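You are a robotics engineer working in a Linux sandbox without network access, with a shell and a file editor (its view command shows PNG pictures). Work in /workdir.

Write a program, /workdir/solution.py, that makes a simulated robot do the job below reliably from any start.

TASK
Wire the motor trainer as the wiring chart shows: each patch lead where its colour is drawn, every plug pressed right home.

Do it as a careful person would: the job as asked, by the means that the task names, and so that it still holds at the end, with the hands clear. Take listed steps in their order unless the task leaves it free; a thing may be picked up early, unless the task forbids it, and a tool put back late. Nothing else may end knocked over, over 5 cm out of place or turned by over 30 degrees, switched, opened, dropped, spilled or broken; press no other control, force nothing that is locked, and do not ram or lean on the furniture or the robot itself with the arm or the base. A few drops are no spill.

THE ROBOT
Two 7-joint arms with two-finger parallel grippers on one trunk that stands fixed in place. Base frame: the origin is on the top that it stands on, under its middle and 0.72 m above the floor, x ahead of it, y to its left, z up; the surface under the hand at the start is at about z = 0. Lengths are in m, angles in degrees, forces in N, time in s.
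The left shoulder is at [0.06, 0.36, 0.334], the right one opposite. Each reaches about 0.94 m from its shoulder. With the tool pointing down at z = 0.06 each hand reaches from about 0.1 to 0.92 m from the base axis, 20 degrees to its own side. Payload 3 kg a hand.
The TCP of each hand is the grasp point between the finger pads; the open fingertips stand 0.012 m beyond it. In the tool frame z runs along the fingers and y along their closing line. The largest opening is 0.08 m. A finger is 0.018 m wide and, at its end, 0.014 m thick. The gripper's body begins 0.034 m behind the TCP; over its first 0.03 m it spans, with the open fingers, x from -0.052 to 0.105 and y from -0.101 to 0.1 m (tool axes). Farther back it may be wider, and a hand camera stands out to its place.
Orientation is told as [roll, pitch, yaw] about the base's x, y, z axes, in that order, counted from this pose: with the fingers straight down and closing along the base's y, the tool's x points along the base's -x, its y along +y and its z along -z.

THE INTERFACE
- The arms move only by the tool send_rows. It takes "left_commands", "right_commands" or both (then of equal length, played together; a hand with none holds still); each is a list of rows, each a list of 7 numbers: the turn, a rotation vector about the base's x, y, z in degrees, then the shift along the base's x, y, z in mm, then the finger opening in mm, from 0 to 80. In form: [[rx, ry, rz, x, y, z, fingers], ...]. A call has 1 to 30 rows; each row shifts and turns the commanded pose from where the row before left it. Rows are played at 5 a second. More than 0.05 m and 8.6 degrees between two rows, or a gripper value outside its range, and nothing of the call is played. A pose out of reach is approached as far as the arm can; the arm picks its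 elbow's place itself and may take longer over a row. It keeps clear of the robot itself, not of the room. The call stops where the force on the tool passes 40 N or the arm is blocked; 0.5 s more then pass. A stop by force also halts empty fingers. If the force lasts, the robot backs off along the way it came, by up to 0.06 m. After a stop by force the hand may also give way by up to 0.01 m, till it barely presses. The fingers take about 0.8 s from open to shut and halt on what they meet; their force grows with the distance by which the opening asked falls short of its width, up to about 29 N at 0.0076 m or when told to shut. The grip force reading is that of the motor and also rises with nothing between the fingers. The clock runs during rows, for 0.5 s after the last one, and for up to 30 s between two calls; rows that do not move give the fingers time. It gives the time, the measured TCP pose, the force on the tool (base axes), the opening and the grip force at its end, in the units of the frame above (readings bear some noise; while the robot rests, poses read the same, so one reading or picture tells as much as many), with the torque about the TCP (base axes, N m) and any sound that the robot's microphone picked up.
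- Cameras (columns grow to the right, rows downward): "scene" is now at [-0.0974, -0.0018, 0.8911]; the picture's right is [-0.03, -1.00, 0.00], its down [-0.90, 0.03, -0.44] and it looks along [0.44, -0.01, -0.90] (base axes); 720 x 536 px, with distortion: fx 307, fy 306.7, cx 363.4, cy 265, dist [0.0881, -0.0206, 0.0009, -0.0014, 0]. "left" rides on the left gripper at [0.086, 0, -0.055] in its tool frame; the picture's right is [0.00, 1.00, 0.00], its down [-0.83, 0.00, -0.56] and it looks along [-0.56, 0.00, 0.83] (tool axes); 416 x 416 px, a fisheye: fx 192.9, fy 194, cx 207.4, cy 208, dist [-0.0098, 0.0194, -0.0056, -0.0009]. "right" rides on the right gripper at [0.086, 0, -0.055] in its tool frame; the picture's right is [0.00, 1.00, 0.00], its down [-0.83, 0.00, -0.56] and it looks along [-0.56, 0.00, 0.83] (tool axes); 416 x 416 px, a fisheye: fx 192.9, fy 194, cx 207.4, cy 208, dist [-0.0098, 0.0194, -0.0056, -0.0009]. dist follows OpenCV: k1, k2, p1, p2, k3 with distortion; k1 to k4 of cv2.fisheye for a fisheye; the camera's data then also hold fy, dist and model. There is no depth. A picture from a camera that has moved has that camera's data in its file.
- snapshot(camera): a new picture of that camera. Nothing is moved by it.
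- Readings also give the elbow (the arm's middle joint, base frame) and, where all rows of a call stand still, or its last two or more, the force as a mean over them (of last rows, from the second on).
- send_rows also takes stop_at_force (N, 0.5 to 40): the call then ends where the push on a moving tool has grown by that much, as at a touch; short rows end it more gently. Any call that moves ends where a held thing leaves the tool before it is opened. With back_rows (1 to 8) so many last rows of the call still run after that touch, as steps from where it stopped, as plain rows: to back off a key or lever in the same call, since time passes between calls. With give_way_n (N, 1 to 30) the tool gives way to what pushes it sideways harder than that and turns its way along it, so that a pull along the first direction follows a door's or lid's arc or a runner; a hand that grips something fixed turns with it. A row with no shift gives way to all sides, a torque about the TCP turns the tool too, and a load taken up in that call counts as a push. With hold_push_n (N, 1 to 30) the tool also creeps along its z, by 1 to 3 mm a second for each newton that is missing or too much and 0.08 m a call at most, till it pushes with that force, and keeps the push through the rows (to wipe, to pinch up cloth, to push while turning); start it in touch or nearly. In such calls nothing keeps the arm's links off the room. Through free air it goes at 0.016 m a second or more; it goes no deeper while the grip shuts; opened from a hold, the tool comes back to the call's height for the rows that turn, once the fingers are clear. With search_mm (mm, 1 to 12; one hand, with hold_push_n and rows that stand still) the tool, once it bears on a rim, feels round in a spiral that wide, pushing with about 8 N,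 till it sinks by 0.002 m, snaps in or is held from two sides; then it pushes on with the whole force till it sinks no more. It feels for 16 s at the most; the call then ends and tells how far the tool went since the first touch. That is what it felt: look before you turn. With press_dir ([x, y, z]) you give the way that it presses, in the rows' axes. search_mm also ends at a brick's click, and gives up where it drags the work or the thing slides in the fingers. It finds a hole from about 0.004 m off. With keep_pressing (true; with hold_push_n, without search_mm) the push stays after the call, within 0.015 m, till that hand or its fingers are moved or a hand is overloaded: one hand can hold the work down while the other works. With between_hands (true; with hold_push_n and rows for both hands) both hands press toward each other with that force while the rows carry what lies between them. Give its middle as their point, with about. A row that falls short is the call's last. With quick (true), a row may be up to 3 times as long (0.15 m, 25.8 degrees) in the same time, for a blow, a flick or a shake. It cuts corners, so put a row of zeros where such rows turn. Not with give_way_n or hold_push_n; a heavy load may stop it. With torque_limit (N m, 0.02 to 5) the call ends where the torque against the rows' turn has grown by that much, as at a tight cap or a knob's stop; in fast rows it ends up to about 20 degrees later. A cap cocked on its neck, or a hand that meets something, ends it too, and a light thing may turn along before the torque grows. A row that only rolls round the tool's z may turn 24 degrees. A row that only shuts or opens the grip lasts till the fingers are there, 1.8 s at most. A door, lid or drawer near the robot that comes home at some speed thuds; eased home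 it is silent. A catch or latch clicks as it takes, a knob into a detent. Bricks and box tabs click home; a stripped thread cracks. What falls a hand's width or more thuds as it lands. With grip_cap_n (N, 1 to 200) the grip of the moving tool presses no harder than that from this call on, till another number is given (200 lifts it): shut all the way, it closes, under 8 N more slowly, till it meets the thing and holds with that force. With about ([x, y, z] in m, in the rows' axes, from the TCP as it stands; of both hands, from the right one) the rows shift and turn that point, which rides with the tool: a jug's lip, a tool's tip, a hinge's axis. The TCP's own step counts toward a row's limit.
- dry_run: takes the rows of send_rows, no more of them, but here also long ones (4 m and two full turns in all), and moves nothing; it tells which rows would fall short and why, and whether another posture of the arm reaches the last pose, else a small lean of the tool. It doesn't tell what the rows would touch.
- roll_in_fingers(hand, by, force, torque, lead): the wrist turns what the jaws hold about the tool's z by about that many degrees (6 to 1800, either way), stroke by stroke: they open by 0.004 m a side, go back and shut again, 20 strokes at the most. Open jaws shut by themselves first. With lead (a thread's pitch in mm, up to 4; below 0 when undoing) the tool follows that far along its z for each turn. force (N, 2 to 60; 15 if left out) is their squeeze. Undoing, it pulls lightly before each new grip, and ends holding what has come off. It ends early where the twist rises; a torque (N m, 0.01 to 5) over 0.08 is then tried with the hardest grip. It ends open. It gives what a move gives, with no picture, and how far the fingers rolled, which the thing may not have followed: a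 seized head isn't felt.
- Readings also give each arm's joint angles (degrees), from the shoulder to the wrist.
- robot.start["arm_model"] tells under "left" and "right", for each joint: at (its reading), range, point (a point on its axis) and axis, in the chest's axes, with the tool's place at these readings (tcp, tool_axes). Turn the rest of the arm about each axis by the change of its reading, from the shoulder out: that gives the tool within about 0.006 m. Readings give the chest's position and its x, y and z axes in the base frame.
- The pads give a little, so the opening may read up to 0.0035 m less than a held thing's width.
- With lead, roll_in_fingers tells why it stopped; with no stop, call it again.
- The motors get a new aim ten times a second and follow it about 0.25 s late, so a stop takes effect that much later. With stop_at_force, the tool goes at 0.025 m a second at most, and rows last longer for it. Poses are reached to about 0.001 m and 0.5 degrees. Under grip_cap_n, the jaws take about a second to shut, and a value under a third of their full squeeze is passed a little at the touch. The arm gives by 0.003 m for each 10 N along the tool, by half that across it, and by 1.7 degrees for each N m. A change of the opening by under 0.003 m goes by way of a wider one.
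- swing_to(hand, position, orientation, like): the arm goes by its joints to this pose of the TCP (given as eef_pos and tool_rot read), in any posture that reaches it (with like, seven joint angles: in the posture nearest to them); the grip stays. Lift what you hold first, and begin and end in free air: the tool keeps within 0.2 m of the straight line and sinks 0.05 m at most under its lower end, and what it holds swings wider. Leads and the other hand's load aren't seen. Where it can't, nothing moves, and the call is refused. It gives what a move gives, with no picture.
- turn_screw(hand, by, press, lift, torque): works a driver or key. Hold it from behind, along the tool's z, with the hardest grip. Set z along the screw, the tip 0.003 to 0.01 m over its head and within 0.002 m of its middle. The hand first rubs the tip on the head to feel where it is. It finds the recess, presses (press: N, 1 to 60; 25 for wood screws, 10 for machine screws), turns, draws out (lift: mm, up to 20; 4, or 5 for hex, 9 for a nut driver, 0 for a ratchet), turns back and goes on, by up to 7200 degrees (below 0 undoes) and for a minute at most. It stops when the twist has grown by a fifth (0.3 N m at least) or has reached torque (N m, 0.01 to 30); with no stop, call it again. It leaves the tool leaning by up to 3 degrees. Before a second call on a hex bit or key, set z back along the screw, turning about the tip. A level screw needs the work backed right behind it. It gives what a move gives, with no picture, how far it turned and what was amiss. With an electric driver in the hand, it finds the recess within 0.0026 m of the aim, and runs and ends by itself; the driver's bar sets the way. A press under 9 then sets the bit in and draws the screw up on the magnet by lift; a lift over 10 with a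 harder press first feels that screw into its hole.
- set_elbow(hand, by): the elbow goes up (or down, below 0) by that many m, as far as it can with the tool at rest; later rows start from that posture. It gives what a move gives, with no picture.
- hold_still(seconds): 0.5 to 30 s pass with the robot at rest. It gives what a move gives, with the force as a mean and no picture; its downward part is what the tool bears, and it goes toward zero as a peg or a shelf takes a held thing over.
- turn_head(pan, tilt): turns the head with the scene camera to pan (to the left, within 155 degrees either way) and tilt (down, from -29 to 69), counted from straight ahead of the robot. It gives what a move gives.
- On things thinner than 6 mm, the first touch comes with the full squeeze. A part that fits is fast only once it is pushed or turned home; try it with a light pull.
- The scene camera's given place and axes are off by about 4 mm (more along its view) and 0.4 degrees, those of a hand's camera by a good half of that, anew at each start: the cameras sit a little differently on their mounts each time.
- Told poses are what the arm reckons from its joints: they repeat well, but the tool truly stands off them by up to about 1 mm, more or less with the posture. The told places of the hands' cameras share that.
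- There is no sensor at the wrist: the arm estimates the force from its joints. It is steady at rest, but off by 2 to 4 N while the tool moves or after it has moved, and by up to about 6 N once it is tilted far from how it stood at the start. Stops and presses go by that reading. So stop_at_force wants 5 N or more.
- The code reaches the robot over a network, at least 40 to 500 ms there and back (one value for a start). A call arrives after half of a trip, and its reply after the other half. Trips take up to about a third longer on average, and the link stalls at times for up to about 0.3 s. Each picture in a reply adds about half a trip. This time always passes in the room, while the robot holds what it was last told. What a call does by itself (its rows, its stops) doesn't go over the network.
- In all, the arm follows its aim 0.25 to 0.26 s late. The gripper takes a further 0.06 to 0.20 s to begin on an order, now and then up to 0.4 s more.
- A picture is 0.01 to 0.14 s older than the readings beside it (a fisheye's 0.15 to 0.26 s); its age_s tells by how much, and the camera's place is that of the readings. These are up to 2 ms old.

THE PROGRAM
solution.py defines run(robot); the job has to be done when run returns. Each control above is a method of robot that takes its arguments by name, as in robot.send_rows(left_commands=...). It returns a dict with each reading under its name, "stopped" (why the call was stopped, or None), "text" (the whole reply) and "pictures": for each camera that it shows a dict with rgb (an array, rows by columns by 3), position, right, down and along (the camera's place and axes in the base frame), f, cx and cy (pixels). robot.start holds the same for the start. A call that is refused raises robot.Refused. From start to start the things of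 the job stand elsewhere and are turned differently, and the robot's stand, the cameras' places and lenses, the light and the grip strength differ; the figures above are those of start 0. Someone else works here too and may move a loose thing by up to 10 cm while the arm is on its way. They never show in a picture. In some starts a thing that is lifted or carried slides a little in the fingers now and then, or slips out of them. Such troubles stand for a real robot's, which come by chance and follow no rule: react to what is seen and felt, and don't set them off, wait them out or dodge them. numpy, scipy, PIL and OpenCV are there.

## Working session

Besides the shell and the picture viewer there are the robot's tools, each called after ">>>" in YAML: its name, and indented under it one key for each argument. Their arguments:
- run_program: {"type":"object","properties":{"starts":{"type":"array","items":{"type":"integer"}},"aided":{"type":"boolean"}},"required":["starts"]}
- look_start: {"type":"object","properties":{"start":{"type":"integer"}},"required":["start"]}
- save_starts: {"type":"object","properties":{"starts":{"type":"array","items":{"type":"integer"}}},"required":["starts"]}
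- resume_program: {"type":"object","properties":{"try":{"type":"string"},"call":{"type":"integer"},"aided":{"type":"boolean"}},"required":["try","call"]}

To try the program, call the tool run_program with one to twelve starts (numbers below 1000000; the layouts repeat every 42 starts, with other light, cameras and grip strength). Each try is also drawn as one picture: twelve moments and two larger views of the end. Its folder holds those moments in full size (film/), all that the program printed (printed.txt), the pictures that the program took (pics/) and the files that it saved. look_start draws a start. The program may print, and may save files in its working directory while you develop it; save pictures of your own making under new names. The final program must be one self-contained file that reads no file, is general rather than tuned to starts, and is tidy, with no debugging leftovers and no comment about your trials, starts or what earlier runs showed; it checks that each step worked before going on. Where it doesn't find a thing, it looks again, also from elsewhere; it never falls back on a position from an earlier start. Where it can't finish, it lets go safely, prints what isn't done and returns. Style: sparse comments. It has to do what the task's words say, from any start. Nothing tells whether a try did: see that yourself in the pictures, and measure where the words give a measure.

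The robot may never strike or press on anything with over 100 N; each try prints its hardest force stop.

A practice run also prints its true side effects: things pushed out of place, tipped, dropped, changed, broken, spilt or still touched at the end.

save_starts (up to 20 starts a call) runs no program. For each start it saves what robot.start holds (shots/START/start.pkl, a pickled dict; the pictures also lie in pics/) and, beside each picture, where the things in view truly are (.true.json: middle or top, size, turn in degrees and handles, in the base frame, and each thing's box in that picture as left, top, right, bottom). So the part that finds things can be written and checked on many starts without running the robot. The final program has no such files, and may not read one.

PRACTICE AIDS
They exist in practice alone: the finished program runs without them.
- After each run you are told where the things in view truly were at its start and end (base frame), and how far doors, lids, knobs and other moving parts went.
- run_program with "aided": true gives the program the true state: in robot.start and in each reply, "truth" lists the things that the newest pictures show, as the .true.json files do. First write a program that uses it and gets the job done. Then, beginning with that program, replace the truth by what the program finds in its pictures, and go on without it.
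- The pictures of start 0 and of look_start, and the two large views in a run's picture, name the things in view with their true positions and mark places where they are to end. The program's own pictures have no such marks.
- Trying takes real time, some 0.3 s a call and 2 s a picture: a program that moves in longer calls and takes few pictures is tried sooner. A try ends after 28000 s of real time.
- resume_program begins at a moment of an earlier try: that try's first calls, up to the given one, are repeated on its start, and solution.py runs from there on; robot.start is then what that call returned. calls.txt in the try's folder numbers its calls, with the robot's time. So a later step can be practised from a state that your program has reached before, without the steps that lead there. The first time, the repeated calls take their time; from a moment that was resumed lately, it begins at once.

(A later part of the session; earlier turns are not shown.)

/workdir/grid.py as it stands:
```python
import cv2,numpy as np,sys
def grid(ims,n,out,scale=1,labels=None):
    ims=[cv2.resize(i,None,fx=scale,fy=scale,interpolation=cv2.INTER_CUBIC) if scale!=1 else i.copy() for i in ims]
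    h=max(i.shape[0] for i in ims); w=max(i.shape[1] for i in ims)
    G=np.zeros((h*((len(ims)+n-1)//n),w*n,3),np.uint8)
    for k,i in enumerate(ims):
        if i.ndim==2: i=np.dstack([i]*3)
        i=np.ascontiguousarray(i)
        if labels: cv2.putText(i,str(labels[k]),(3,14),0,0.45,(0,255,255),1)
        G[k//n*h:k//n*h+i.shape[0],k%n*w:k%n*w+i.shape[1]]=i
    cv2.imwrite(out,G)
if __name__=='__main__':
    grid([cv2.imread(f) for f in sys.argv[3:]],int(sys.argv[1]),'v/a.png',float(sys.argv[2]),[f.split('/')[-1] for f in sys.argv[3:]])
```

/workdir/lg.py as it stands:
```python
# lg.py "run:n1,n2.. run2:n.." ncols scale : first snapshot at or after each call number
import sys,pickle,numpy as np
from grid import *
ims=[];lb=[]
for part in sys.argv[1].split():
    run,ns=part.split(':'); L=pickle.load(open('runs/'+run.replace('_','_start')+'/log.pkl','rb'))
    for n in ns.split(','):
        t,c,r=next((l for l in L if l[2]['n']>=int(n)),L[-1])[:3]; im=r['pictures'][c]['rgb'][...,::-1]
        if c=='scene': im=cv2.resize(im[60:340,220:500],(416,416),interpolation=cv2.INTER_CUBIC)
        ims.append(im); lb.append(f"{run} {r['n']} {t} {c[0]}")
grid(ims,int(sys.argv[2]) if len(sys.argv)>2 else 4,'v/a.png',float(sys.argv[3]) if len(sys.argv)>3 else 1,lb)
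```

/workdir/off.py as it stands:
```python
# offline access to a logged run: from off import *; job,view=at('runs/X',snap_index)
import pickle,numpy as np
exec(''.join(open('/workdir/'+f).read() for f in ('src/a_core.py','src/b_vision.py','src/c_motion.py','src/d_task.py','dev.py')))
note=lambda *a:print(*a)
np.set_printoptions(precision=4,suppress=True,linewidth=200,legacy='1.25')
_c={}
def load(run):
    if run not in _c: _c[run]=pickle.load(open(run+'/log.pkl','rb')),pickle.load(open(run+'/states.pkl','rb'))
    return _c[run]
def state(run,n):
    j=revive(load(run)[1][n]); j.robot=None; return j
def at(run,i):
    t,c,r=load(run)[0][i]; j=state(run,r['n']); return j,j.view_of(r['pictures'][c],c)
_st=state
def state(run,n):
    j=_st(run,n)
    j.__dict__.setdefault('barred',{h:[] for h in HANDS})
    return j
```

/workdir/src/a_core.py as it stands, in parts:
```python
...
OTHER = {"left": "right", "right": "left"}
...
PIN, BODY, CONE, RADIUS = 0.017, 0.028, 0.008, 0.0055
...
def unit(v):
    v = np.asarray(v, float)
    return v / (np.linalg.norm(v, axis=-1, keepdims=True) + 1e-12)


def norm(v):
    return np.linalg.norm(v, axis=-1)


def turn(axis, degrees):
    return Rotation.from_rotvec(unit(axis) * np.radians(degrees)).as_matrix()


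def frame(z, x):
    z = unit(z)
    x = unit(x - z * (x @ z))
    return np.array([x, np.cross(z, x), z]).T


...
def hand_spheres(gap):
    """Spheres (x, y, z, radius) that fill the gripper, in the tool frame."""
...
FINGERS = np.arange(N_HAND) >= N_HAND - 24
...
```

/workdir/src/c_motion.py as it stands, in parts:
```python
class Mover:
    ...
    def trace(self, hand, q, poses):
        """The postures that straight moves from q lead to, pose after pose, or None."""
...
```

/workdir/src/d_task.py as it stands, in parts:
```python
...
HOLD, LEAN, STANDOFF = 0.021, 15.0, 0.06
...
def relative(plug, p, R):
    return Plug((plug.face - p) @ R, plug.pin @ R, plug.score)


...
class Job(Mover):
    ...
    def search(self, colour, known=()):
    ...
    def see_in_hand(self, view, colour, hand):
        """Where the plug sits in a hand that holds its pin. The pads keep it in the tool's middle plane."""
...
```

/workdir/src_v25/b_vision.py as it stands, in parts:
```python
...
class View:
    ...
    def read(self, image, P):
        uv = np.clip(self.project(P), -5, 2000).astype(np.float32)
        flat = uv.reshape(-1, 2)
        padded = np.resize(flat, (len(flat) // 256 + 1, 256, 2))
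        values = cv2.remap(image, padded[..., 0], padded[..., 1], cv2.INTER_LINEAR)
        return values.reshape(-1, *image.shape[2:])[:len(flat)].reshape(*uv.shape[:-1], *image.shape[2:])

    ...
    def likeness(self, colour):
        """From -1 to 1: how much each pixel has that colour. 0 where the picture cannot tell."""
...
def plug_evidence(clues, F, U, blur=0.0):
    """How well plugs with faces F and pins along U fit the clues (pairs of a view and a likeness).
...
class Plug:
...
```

View /workdir/v/a.png

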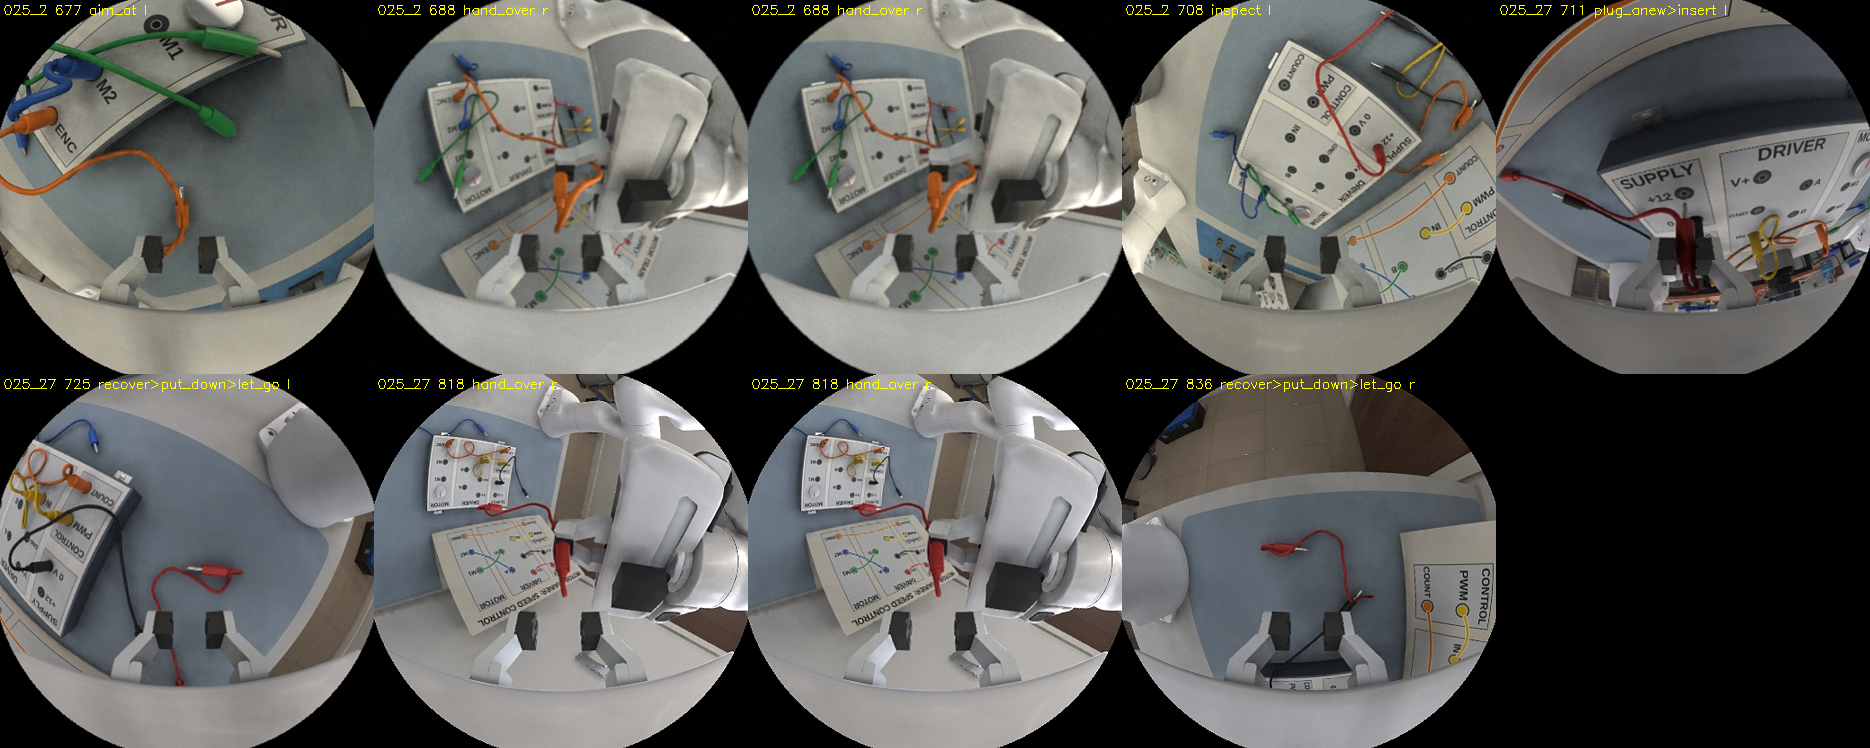

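```bash
cd /workdir && cat > t17.py <<'EOF'
# table of take-overs: t17.py 025 [starts]
import re,sys,glob
rows=[]
for f in sorted(glob.glob('runs/%s_start*/trace.txt'%sys.argv[1])):
    s=f.split('start')[1].split('/')[0]; cur=None; col=None; seen={}
    for l in open(f):
        m=re.match(r'\[(\d+) ',l)
        if not m: continue
        n=int(m[1])
        if '=====' in l: col=l.split()[-1]; cur=None
        if 'pick>grip' in l: pg=re.search(r'gap (\S+)',l)[1]
        if 'in hand' in l:
            v=[float(a) for a in re.findall(r'-?\d+\.\d*(?:e-?\d+)?',l.split('in hand')[1])]
            if not cur or cur['n']!=n:
                seen[col]=seen.get(col,0)+1
                cur=dict(s=s,n=n,col=col,k=seen[col],pg=pg,gap=None,felt=[],short=[],tr='',roll='',second=False); rows.append(cur)
            cur['x']=v
        if not cur: continue
        if ' roll ' in l: cur['roll']=l.split()[-1]
        if 'hand_over>grip' in l and cur['gap'] is None: cur['gap']=float(re.search(r'gap (\S+)',l)[1])
        if 'insert>go_over' in l and not cur['felt']: cur['second']=True
        if ' felt ' in l: cur['felt'].append([round(float(a)*1000,1) for a in re.findall(r'-?\d+\.\d*',l.split('felt')[1])])
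        if ' short ' in l and 'rows' not in l and 'F [' not in l: cur['short'].append(round(float(re.findall(r'-?\d+\.\d*',l.split('short')[1])[2])*1000,1))
        if 'TROUBLE' in l and not cur['tr']: cur['tr']=l.split('TROUBLE')[1].strip()[:30]
good=lambda r:r['gap'] and not r['tr'] and r['felt'] and abs(min(r['felt'][0]))<3 and len(r['short'])<=2 and r['gap']<0.0118
print(len(rows),'take-overs; clean',sum(bool(good(r)) for r in rows),'second',sum(r['second'] for r in rows),'clean second',sum(bool(good(r)) for r in rows if r['second']))
for r in rows:
    if not good(r) and (r['k']<=3 or len(sys.argv)>2): print(r['s'],r['n'],r['col'],r['k'],'2nd' if r['second'] else '',r['pg'],[round(a*1000,1) for a in r['x'][:2]],round(r['x'][2],2),round(r['x'][3],2),r['roll'],r['gap'],r['felt'][:1],r['short'][:6],r['tr'])
import numpy as np
g=[r for r in rows if good(r)]
print('x',np.percentile([r['x'][0]*1000 for r in g],[0,10,50,90,100]).round(1),'felt',np.percentile([min(r['felt'][0]) for r in g],[0,10,50,90,100]),'short',np.percentile([r['short'][-1] for r in g],[0,10,50,90,100]),'first press direct',np.mean([r['short'][0]<3 for r in g]).round(2),'gap',np.percentile([r['gap'] for r in g],[0,10,50,90,100]))
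EOF
python3 t17.py 025
```

```text
179 take-overs; clean 129 second 79 clean second 54
0 376 orange 2 2nd 0.0026 [3.6, 1.4] -0.0 0.77 50 0.0118 [[-2.4, -2.3]] [14.7, 0.2] 
0 558 yellow 2 2nd 0.0026 [4.1, -1.8] -0.05 0.67 50 0.0111 [[-2.4, -2.3]] [3.2, 2.9, 2.8, 2.3, 2.3, 2.1] 
0 659 black 2 2nd 0.0026 [1.4, -0.5] 0.01 0.62 90 0.0118 [[-0.3, -0.3]] [0.3] 
12 466 orange 2 2nd 0.0027 [2.9, -1.7] -0.01 0.74 90 0.0116 [[-0.2, -0.2]] [3.8, 3.7, 3.1, 3.0, 3.4, 3.1] 
14 161 blue 1  0.0025 [1.2, -1.2] -0.01 0.83 90 0.0112 [[0.9, 0.9]] [3.0, 2.6, 14.4, -0.0] 
14 310 green 1  0.0025 [0.4, -0.3] -0.01 0.81 50 0.013 [] [] the green plug was not taken o
14 465 green 3  0.0025 [3.8, 5.2] 0.21 0.83 -90 None [] [] the hands met something
14 591 red 1  0.0025 [2.3, 3.2] 0.04 0.83 -90 0.0112 [[-2.5, -2.4]] [3.5, 3.1, 2.1, 1.8, -0.1] 
14 692 yellow 1  0.0029 [4.3, 0.6] -0.0 0.8 -50 0.0112 [[-0.9, -1.1]] [15.7, 0.2] the left arm did not get where
16 199 black 1  0.0029 [1.1, -0.6] 0.01 0.71 -25 0.0119 [[0.0, 0.1]] [0.0] 
16 822 orange 2 2nd 0.0026 [3.4, -0.1] -0.01 0.81 -50 0.0121 [[-1.9, -2.3]] [0.6, 0.2] 
18 194 yellow 2 2nd 0.0025 [2.4, -0.8] -0.02 0.8 90 0.0125 [[-0.9, -0.9]] [16.0, 7.2, 3.8, -2.6, -3.0] the held plug does not reach t
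18 312 blue 2 2nd 0.0027 [1.7, 0.5] 0.03 0.88 -90 0.0125 [[0.8, 0.9]] [0.4] 
18 396 yellow 3 2nd 0.002 [0.5, 2.8] 0.06 0.48 -90 0.0125 [] [] the held plug does not reach t
18 680 orange 2 2nd 0.0025 [2.7, -1.6] -0.07 0.81 90 0.011 [[-0.9, -0.8]] [4.7, 3.9, 3.4, 2.3, 0.6, 0.4] 
2 257 blue 2 2nd 0.0025 [0.8, 4.7] 0.13 0.8 -50 0.0113 [[7.8, 8.0]] [16.0, -11.8, -11.3, -10.8] the held plug does not reach t
2 688 orange 3  0.0027 [3.8, -1.5] -0.04 0.66 90 0.0112 [] [] the left arm did not get where
2 778 green 1  0.0025 [0.5, 6.4] 0.17 0.77 -90 0.012 [[4.0, 4.2]] [7.5, 7.4, 6.9, 6.3, 13.8, 7.5] the held plug does not reach t
2 931 green 3 2nd 0.0025 [0.0, 0.9] -0.01 0.81 -90 0.0118 [[1.3, 1.0]] [16.2, 11.5, 11.9, -6.1, -6.2] the held plug does not reach t
2 1055 red 2 2nd 0.0025 [1.8, 0.3] 0.01 0.76 50 0.0111 [[-1.0, -1.4]] [3.6, 2.6, 2.9, 3.2, 2.9, 2.8] 
2 1126 yellow 2 2nd 0.0027 [1.2, 0.0] -0.06 0.83 -50 0.0125 [[1.3, 1.6]] [14.6, 7.5, -0.2, -6.0, -6.4] the held plug does not reach t
2 2075 black 2 2nd 0.0025 [1.6, 1.2] 0.04 0.7 50 0.0118 [[-0.8, -0.7]] [0.3] 
27 166 yellow 1  0.0025 [1.5, -0.3] 0.05 0.8 -50 0.0111 [] [] no room to let the yellow lead
27 429 yellow 3 2nd 0.0025 [-0.8, 2.8] 0.07 0.85 -25 0.0113 [[2.4, 2.3]] [3.2, 2.7, -0.3] 
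27 765 red 2  0.0025 [4.0, 2.0] 0.05 0.82 50 0.0112 [] [] no free way for the right arm
27 818 red 3  0.0023 [5.3, -4.0] -0.05 0.62 50 0.0122 [] [] the left arm did not get where
27 893 black 2  0.0039 [-1.0, 1.1] -0.08 0.61 50 None [] [] the hands met something
27 932 black 3  0.0032 [-0.0, 0.7] -0.05 0.73 50 None [] [] the hands met something
27 1162 blue 1  0.004 [0.1, 0.6] -0.05 0.6 25 None [] [] the hands met something
27 1200 green 1  0.0025 [3.2, -0.1] -0.05 0.79 90 None [] [] the hands met something
3 162 green 3 2nd 0.0029 [2.6, -8.1] -0.18 0.8 -50 0.0112 [[-0.8, -0.8]] [14.5, 2.7, 2.7, 3.1, 0.1] 
3 471 blue 2 2nd 0.0025 [1.4, 3.1] 0.12 0.9 -90 0.0119 [[0.4, 0.5]] [5.5, 4.3, 16.4, 13.6, 12.5, 1.0] the held plug does not reach t
3 1014 orange 2 2nd 0.0025 [1.2, 0.4] 0.03 0.84 -50 0.0112 [[-0.2, -0.2]] [15.6, 3.0, 2.7, 3.0, 1.9, 13.8] the orange plug did not go int
3 1500 orange 3  0.0029 [-2.4, -2.7] -0.09 0.7 50 0.0112 [[-0.6, -0.5]] [3.2, 2.3, 3.2, 2.2, 2.4, 2.1] 
3 2292 blue 3  0.0025 [-3.0, 0.6] 0.03 0.82 50 0.0115 [[1.9, 1.8]] [4.5, 1.6, -0.0] 
4 173 blue 2 2nd 0.0025 [1.4, -0.2] -0.02 0.92 90 0.0118 [[-0.2, -0.4]] [0.3] 
4 582 orange 2 2nd 0.0027 [3.5, -1.5] -0.05 0.76 90 0.0118 [[-1.8, -1.7]] [3.7, 3.5, 3.6, 3.3, 3.2, 3.1] 
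5 294 orange 2 2nd 0.0025 [1.4, -1.0] -0.02 0.79 90 0.0118 [[-0.3, -0.2]] [1.8, 0.0] 
5 388 yellow 2 2nd 0.0025 [3.0, -1.1] -0.04 0.78 50 0.0121 [[12.9, 13.3]] [16.1, 13.9, 14.5, -15.5, -14.0] the held plug does not reach t
5 495 yellow 3 2nd 0.0028 [3.3, -1.6] -0.02 0.78 -90 0.0115 [[-1.8, -1.9]] [3.9, 3.8, 3.3, 2.6, 1.2, 1.2] 
5 1126 red 3  0.0025 [1.9, 0.9] 0.03 0.82 90 0.0115 [[1.2, 1.1]] [3.1, 2.6, 2.6, 2.6, 2.9, 2.9] 
x [-2.9 -0.3  1.4  3.1  4.6] felt [-2.7 -1.6  0.   1.3  2.9] short [-0.3 -0.1  0.1  0.4  1.1] first press direct 0.82 gap [0.0107 0.0109 0.0112 0.0116 0.0117]
```

```bash
cd /workdir && python3 lg.py "025_0:558,560 025_12:466,468 025_18:680,682 025_2:1055,1057 025_4:582,584 025_5:495,497,1126,1128 025_3:1014,1016,1500,1502" 6 0.78
```

```text
(no output)
```

View /workdir/v/a.png

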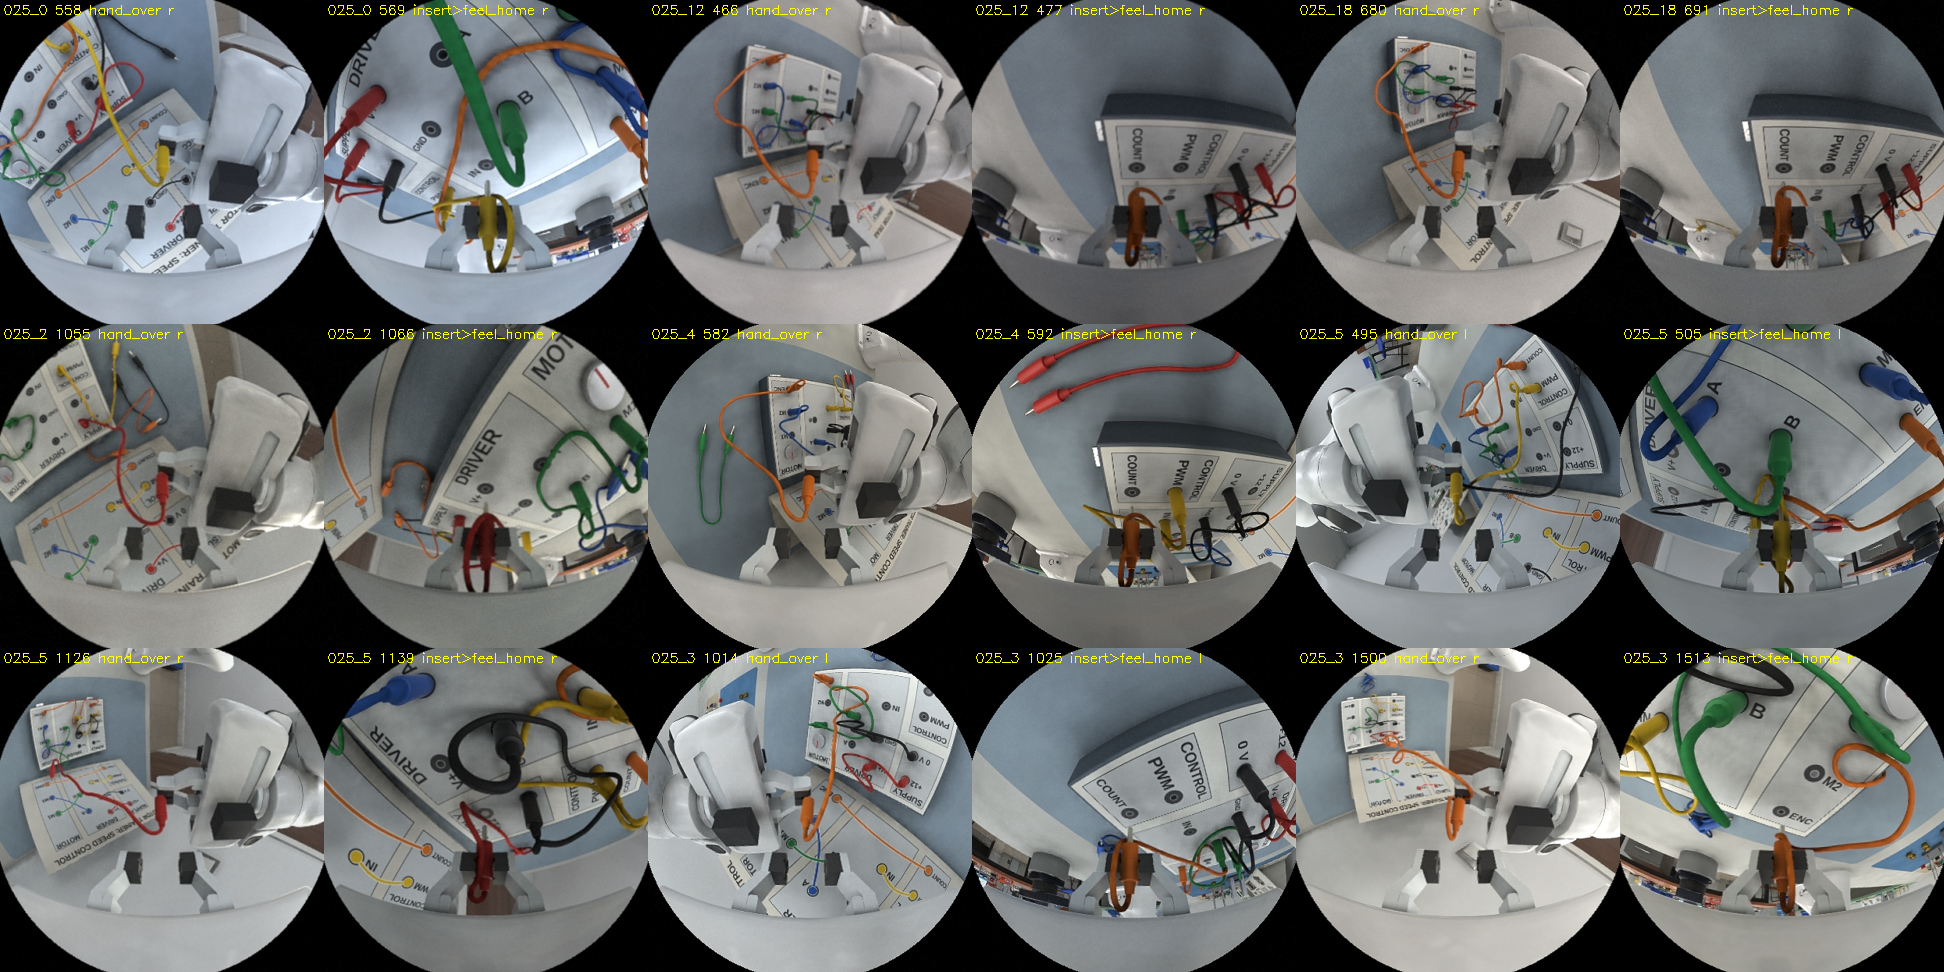

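```bash
cd /workdir && cat > t18.py <<'EOF'
from off import *
own, other = hand_spheres(0.012), hand_spheres(0.026)
def held_for(way,lean,bite=0.005):
    u=X; down=-Z
    c,s=np.cos(np.radians(lean)),np.sin(np.radians(lean)); R=frame(c*down+s*u,way*u)
    lowest=(bite-0.012*c-0.009*abs(s))*down
    along=0.003+0.009*c-0.012*s+(bite+RADIUS)*max(s/c,0)
    return relative(Plug(np.zeros(3),u),lowest+along*u,R)
for L in (15,0,-10,-15):
    print('LEAN',L,' rolls 0 25 50 70 90 110 135')
    for way,lean in [(1,l) for l in (-32,-20,-10,0,6,12,20,27)]+[(-1,-8),(-1,-18),(-1,-32)]:
        h=held_for(way,lean); out=[]
        for roll in (0,25,50,70,90,110,135):
            R=frame(h.pin,turn(h.pin,roll)@Z)@turn(Y,-L); p=h.at(-HOLD)
            ap=norm((p+other[:,:3]@R.T)[:,None]-own[:,:3])-other[:,3:]-own[:,3]
            out.append(min(ap[~FINGERS].min(),ap[:,~FINGERS].min()))
        print('  ',way,lean,np.round(np.array(out)*1000).astype(int))
EOF
python3 t18.py; grep -h "pick>grip" runs/025*/trace.txt | sed 's/.*\] \[\([-0-9]*\), \([-0-9]*\), .*/\2/' | sort -n | uniq -c | tr '\n' ';'; grep -h " roll " runs/025*/trace.txt | awk '{print $NF}' | sort | uniq -c
```

```text
LEAN 15  rolls 0 25 50 70 90 110 135
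   1 -32 [51 46 41 39 39 39 42]
   1 -20 [46 39 33 31 31 32 36]
   1 -10 [40 32 26 25 24 22 26]
   1 0 [34 25 21 16 12 11 13]
   1 6 [31 23 17 10  5  3  6]
   1 12 [24 21 13  4 -2 -5 -2]
   1 20 [ 16  15   6  -3 -10 -14 -13]
   1 27 [  9   9   0 -10 -17 -19 -22]
   -1 -8 [ 19  18  19  -4 -26 -28  -4]
   -1 -18 [ 37  36  30   6 -15 -15  10]
   -1 -32 [51 46 43 24 10  7 30]
LEAN 0  rolls 0 25 50 70 90 110 135
   1 -32 [52 45 41 39 39 39 42]
   1 -20 [46 39 34 31 31 31 35]
   1 -10 [36 33 27 25 25 25 29]
   1 0 [23 23 18 13 13 13 20]
   1 6 [16 16 12  7  6  7 14]
   1 12 [10 10  7  1 -1  1  9]
   1 20 [  2   2  -1  -9 -11  -9   2]
   1 27 [ -3  -3  -7 -14 -17 -14  -4]
   -1 -8 [  3   3   6 -16 -24 -16  11]
   -1 -18 [ 20  21  18  -5 -14  -5  24]
   -1 -32 [44 44 37 16 10 16 42]
LEAN -10  rolls 0 25 50 70 90 110 135
   1 -32 [52 46 42 39 39 39 42]
   1 -20 [39 40 34 32 31 31 34]
   1 -10 [26 27 27 24 24 25 28]
   1 0 [13 13 14 12 12 15 21]
   1 6 [ 6  7  9  5  5  9 18]
   1 12 [ 1  1  3 -3 -2  3 13]
   1 20 [ -6  -6  -4 -13 -11  -5   6]
   1 27 [-13 -11 -11 -17 -17 -11   0]
   -1 -8 [ -7  -4  -3 -24 -28  -8  19]
   -1 -18 [ 10  11  10 -12 -15   2  32]
   -1 -32 [33 34 30 10 10 21 43]
LEAN -15  rolls 0 25 50 70 90 110 135
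   1 -32 [49 46 42 39 39 39 42]
   1 -20 [34 35 35 32 31 31 34]
   1 -10 [21 22 25 22 24 25 27]
   1 0 [ 8  8 12 11 12 16 21]
   1 6 [ 1  2  7  3  5 10 19]
   1 12 [-4 -3  1 -5 -2  4 15]
   1 20 [-10  -9  -6 -14 -10  -3   8]
   1 27 [-18 -15 -13 -19 -17 -10   3]
   -1 -8 [-11  -7  -8 -28 -26  -4  22]
   -1 -18 [  5   7   6 -15 -15   6  34]
   -1 -32 [27 29 26  7 10 24 43]
      1 -27;      1 -24;      1 -23;      1 -22;      1 -21;      1 -20;      1 -17;      2 -15;      3 -14;      1 -13;      2 -12;      4 -11;      1 -10;      2 -9;      4 -8;      1 -6;      2 -5;      7 -4;      3 -3;      6 -2;     10 -1;     44 0;     24 1;     16 2;      8 3;      6 4;      2 5;      3 6;     11 7;     11 8;      2 9;      3 10;      4 11;      8 12;      6 13;      6 14;      3 15;      4 16;      2 17;      3 19;      3 20;      1 21;      2 22;      2 24;      1 25;      1 27;      1 28;      4 29;      1 32;      1 33;      1 36;      1 48;      5 -25
     25 -50
     48 -90
      7 25
     37 50
     57 90
```

```bash
cd /workdir && cat > t18.py <<'EOF'
from off import *
own, other = hand_spheres(0.004), hand_spheres(0.026)
def held_for(way,lean,bite=0.005):
    u=X; down=-Z
    c,s=np.cos(np.radians(lean)),np.sin(np.radians(lean)); R=frame(c*down+s*u,way*u)
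    lowest=(bite-0.012*c-0.009*abs(s))*down
    along=0.003+0.009*c-0.012*s+(bite+RADIUS)*max(s/c,0)
    return relative(Plug(np.zeros(3),u),lowest+along*u,R)
for L,side,back in ((0,0,0),(0,0.018,0.015),(-5,0,0)):
    print('LEAN',L,side,back,' rolls 105 120 135 150 165 180')
    for way,lean in [(1,l) for l in (-32,-10,0,6,12,20,27)]+[(-1,-8),(-1,-18),(-1,-32)]:
        h=held_for(way,lean); out=[]
        for roll in (105,120,135,150,165,180):
            R=frame(h.pin,turn(h.pin,roll)@Z)@turn(Y,-L); p=h.at(-HOLD)+side*R[:,0]-back*R[:,2]
            ap=norm((p+other[:,:3]@R.T)[:,None]-own[:,:3])-other[:,3:]-own[:,3]
            out.append(min(ap[~FINGERS].min(),ap[:,~FINGERS].min()))
        print('  ',way,lean,np.round(np.array(out)*1000).astype(int))
EOF
python3 t18.py; cat > t19.py <<'EOF'
# cord evidence at the hand-over pictures
from off import *
import glob,re
note=lambda *a:None
import off; off.note=note
out=[]
for run in ['runs/025_start%d'%s for s in (18,2,27,3,5,0)]:
    L,S=load(run)
    for i,(t,c,r) in enumerate(L):
        if t=='hand_over':
            j,v=at(run,i); giver=OTHER[c]
            col=[l.split()[-1] for l in open(run+'/trace.txt') if '=====' in l and int(l[1:].split()[0])<=r['n']][-1]
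            try: p=j.see_in_hand(v,col,giver)
            except Trouble: continue
            clues=[(v,v.likeness(col))]; T,M=plug_evidence(clues,p.face[None],p.pin[None])
            side=unit(np.cross(p.pin,p.face-v.position))
            e=[v.read(clues[0][1],p.at(a)+side*np.linspace(-1,1,9)[:,None]*w).max() for a,w in ((-0.036,0.003),(-0.040,0.004),(-0.044,0.006))]
            out.append((round(float(np.mean(e)),2),np.round(e,2),round(T[0]/M[0],2),run[-7:],r['n'],col,j.width[giver]))
for o in sorted(out,key=lambda o:o[0])[:14]: print(*o)
print(len(out))
EOF
timeout 500 python3 t19.py
```

```text
LEAN 0 0 0  rolls 105 120 135 150 165 180
   1 -32 [39 40 42 44 48 52]
   1 -10 [25 26 29 32 29 29]
   1 0 [13 15 20 25 16 15]
   1 6 [ 7  9 14 19  8  7]
   1 12 [-1  3  9 13  2  0]
   1 20 [-11  -4   2   7  -4  -6]
   1 27 [-15 -11  -4   1 -12 -20]
   -1 -8 [-22  -4  11   3 -15 -25]
   -1 -18 [-10   7  24  10  -7 -15]
   -1 -32 [12 26 42 29 15 10]
LEAN 0 0.018 0.015  rolls 105 120 135 150 165 180
   1 -32 [44 41 40 41 44 48]
   1 -10 [23 19 19 19 23 28]
   1 0 [14 10 10 10 14 19]
   1 6 [11  6  7  6 11 16]
   1 12 [ 5  2  2  2  7 12]
   1 20 [-3 -6 -6 -5  0 -4]
   1 27 [-11 -13 -12 -12 -11 -20]
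   -1 -8 [-14 -11  -1   9   4  -2]
   -1 -18 [ 0  4 16 25  9  2]
   -1 -32 [23 28 39 42 28 22]
LEAN -5 0 0  rolls 105 120 135 150 165 180
   1 -32 [39 40 42 44 48 52]
   1 -10 [25 25 28 31 35 35]
   1 0 [13 16 21 24 23 22]
   1 6 [ 8 11 16 22 15 14]
   1 12 [ 1  5 11 17  7  6]
   1 20 [-10  -3   4  10   0  -1]
   1 27 [-14  -9  -2   6  -5 -11]
   -1 -8 [-18   0  15   3 -13 -22]
   -1 -18 [-7 11 28 14 -1 -7]
   -1 -32 [15 29 42 35 23 18]
-0.45 [ 0.63 -0.99 -1.  ] 0.48 start18 396 yellow 0.002
-0.33 [ 1. -1. -1.] 0.79 _start3 2491 blue 0.0025
-0.28 [ 1.   -0.85 -1.  ] 0.77 _start2 778 green 0.0025
-0.19 [ 1.   -0.56 -1.  ] 0.79 _start3 2825 blue 0.0025
-0.03 [ 1.   -0.08 -1.  ] 0.66 _start2 1856 orange 0.0027
0.08 [ 1.    0.24 -1.  ] 0.64 _start3 2662 blue 0.0025
0.29 [ 0.57 -0.31  0.61] 0.74 _start2 1002 green 0.0025
0.3 [ 0.89  1.   -0.99] 0.65 _start2 1308 blue 0.0025
0.33 [ 1.  1. -1.] 0.67 _start2 1210 yellow 0.0027
0.33 [ 1.  1. -1.] 0.82 _start3 2292 blue 0.0025
0.67 [1.   0.12 0.9 ] 0.65 start27 2069 red 0.0025
0.86 [1.   0.59 1.  ] 0.81 _start2 1655 blue 0.0027
0.86 [1.   1.   0.57] 0.82 _start5 1126 red 0.0025
0.92 [1.   1.   0.76] 0.81 _start2 68 blue 0.0027
103
```

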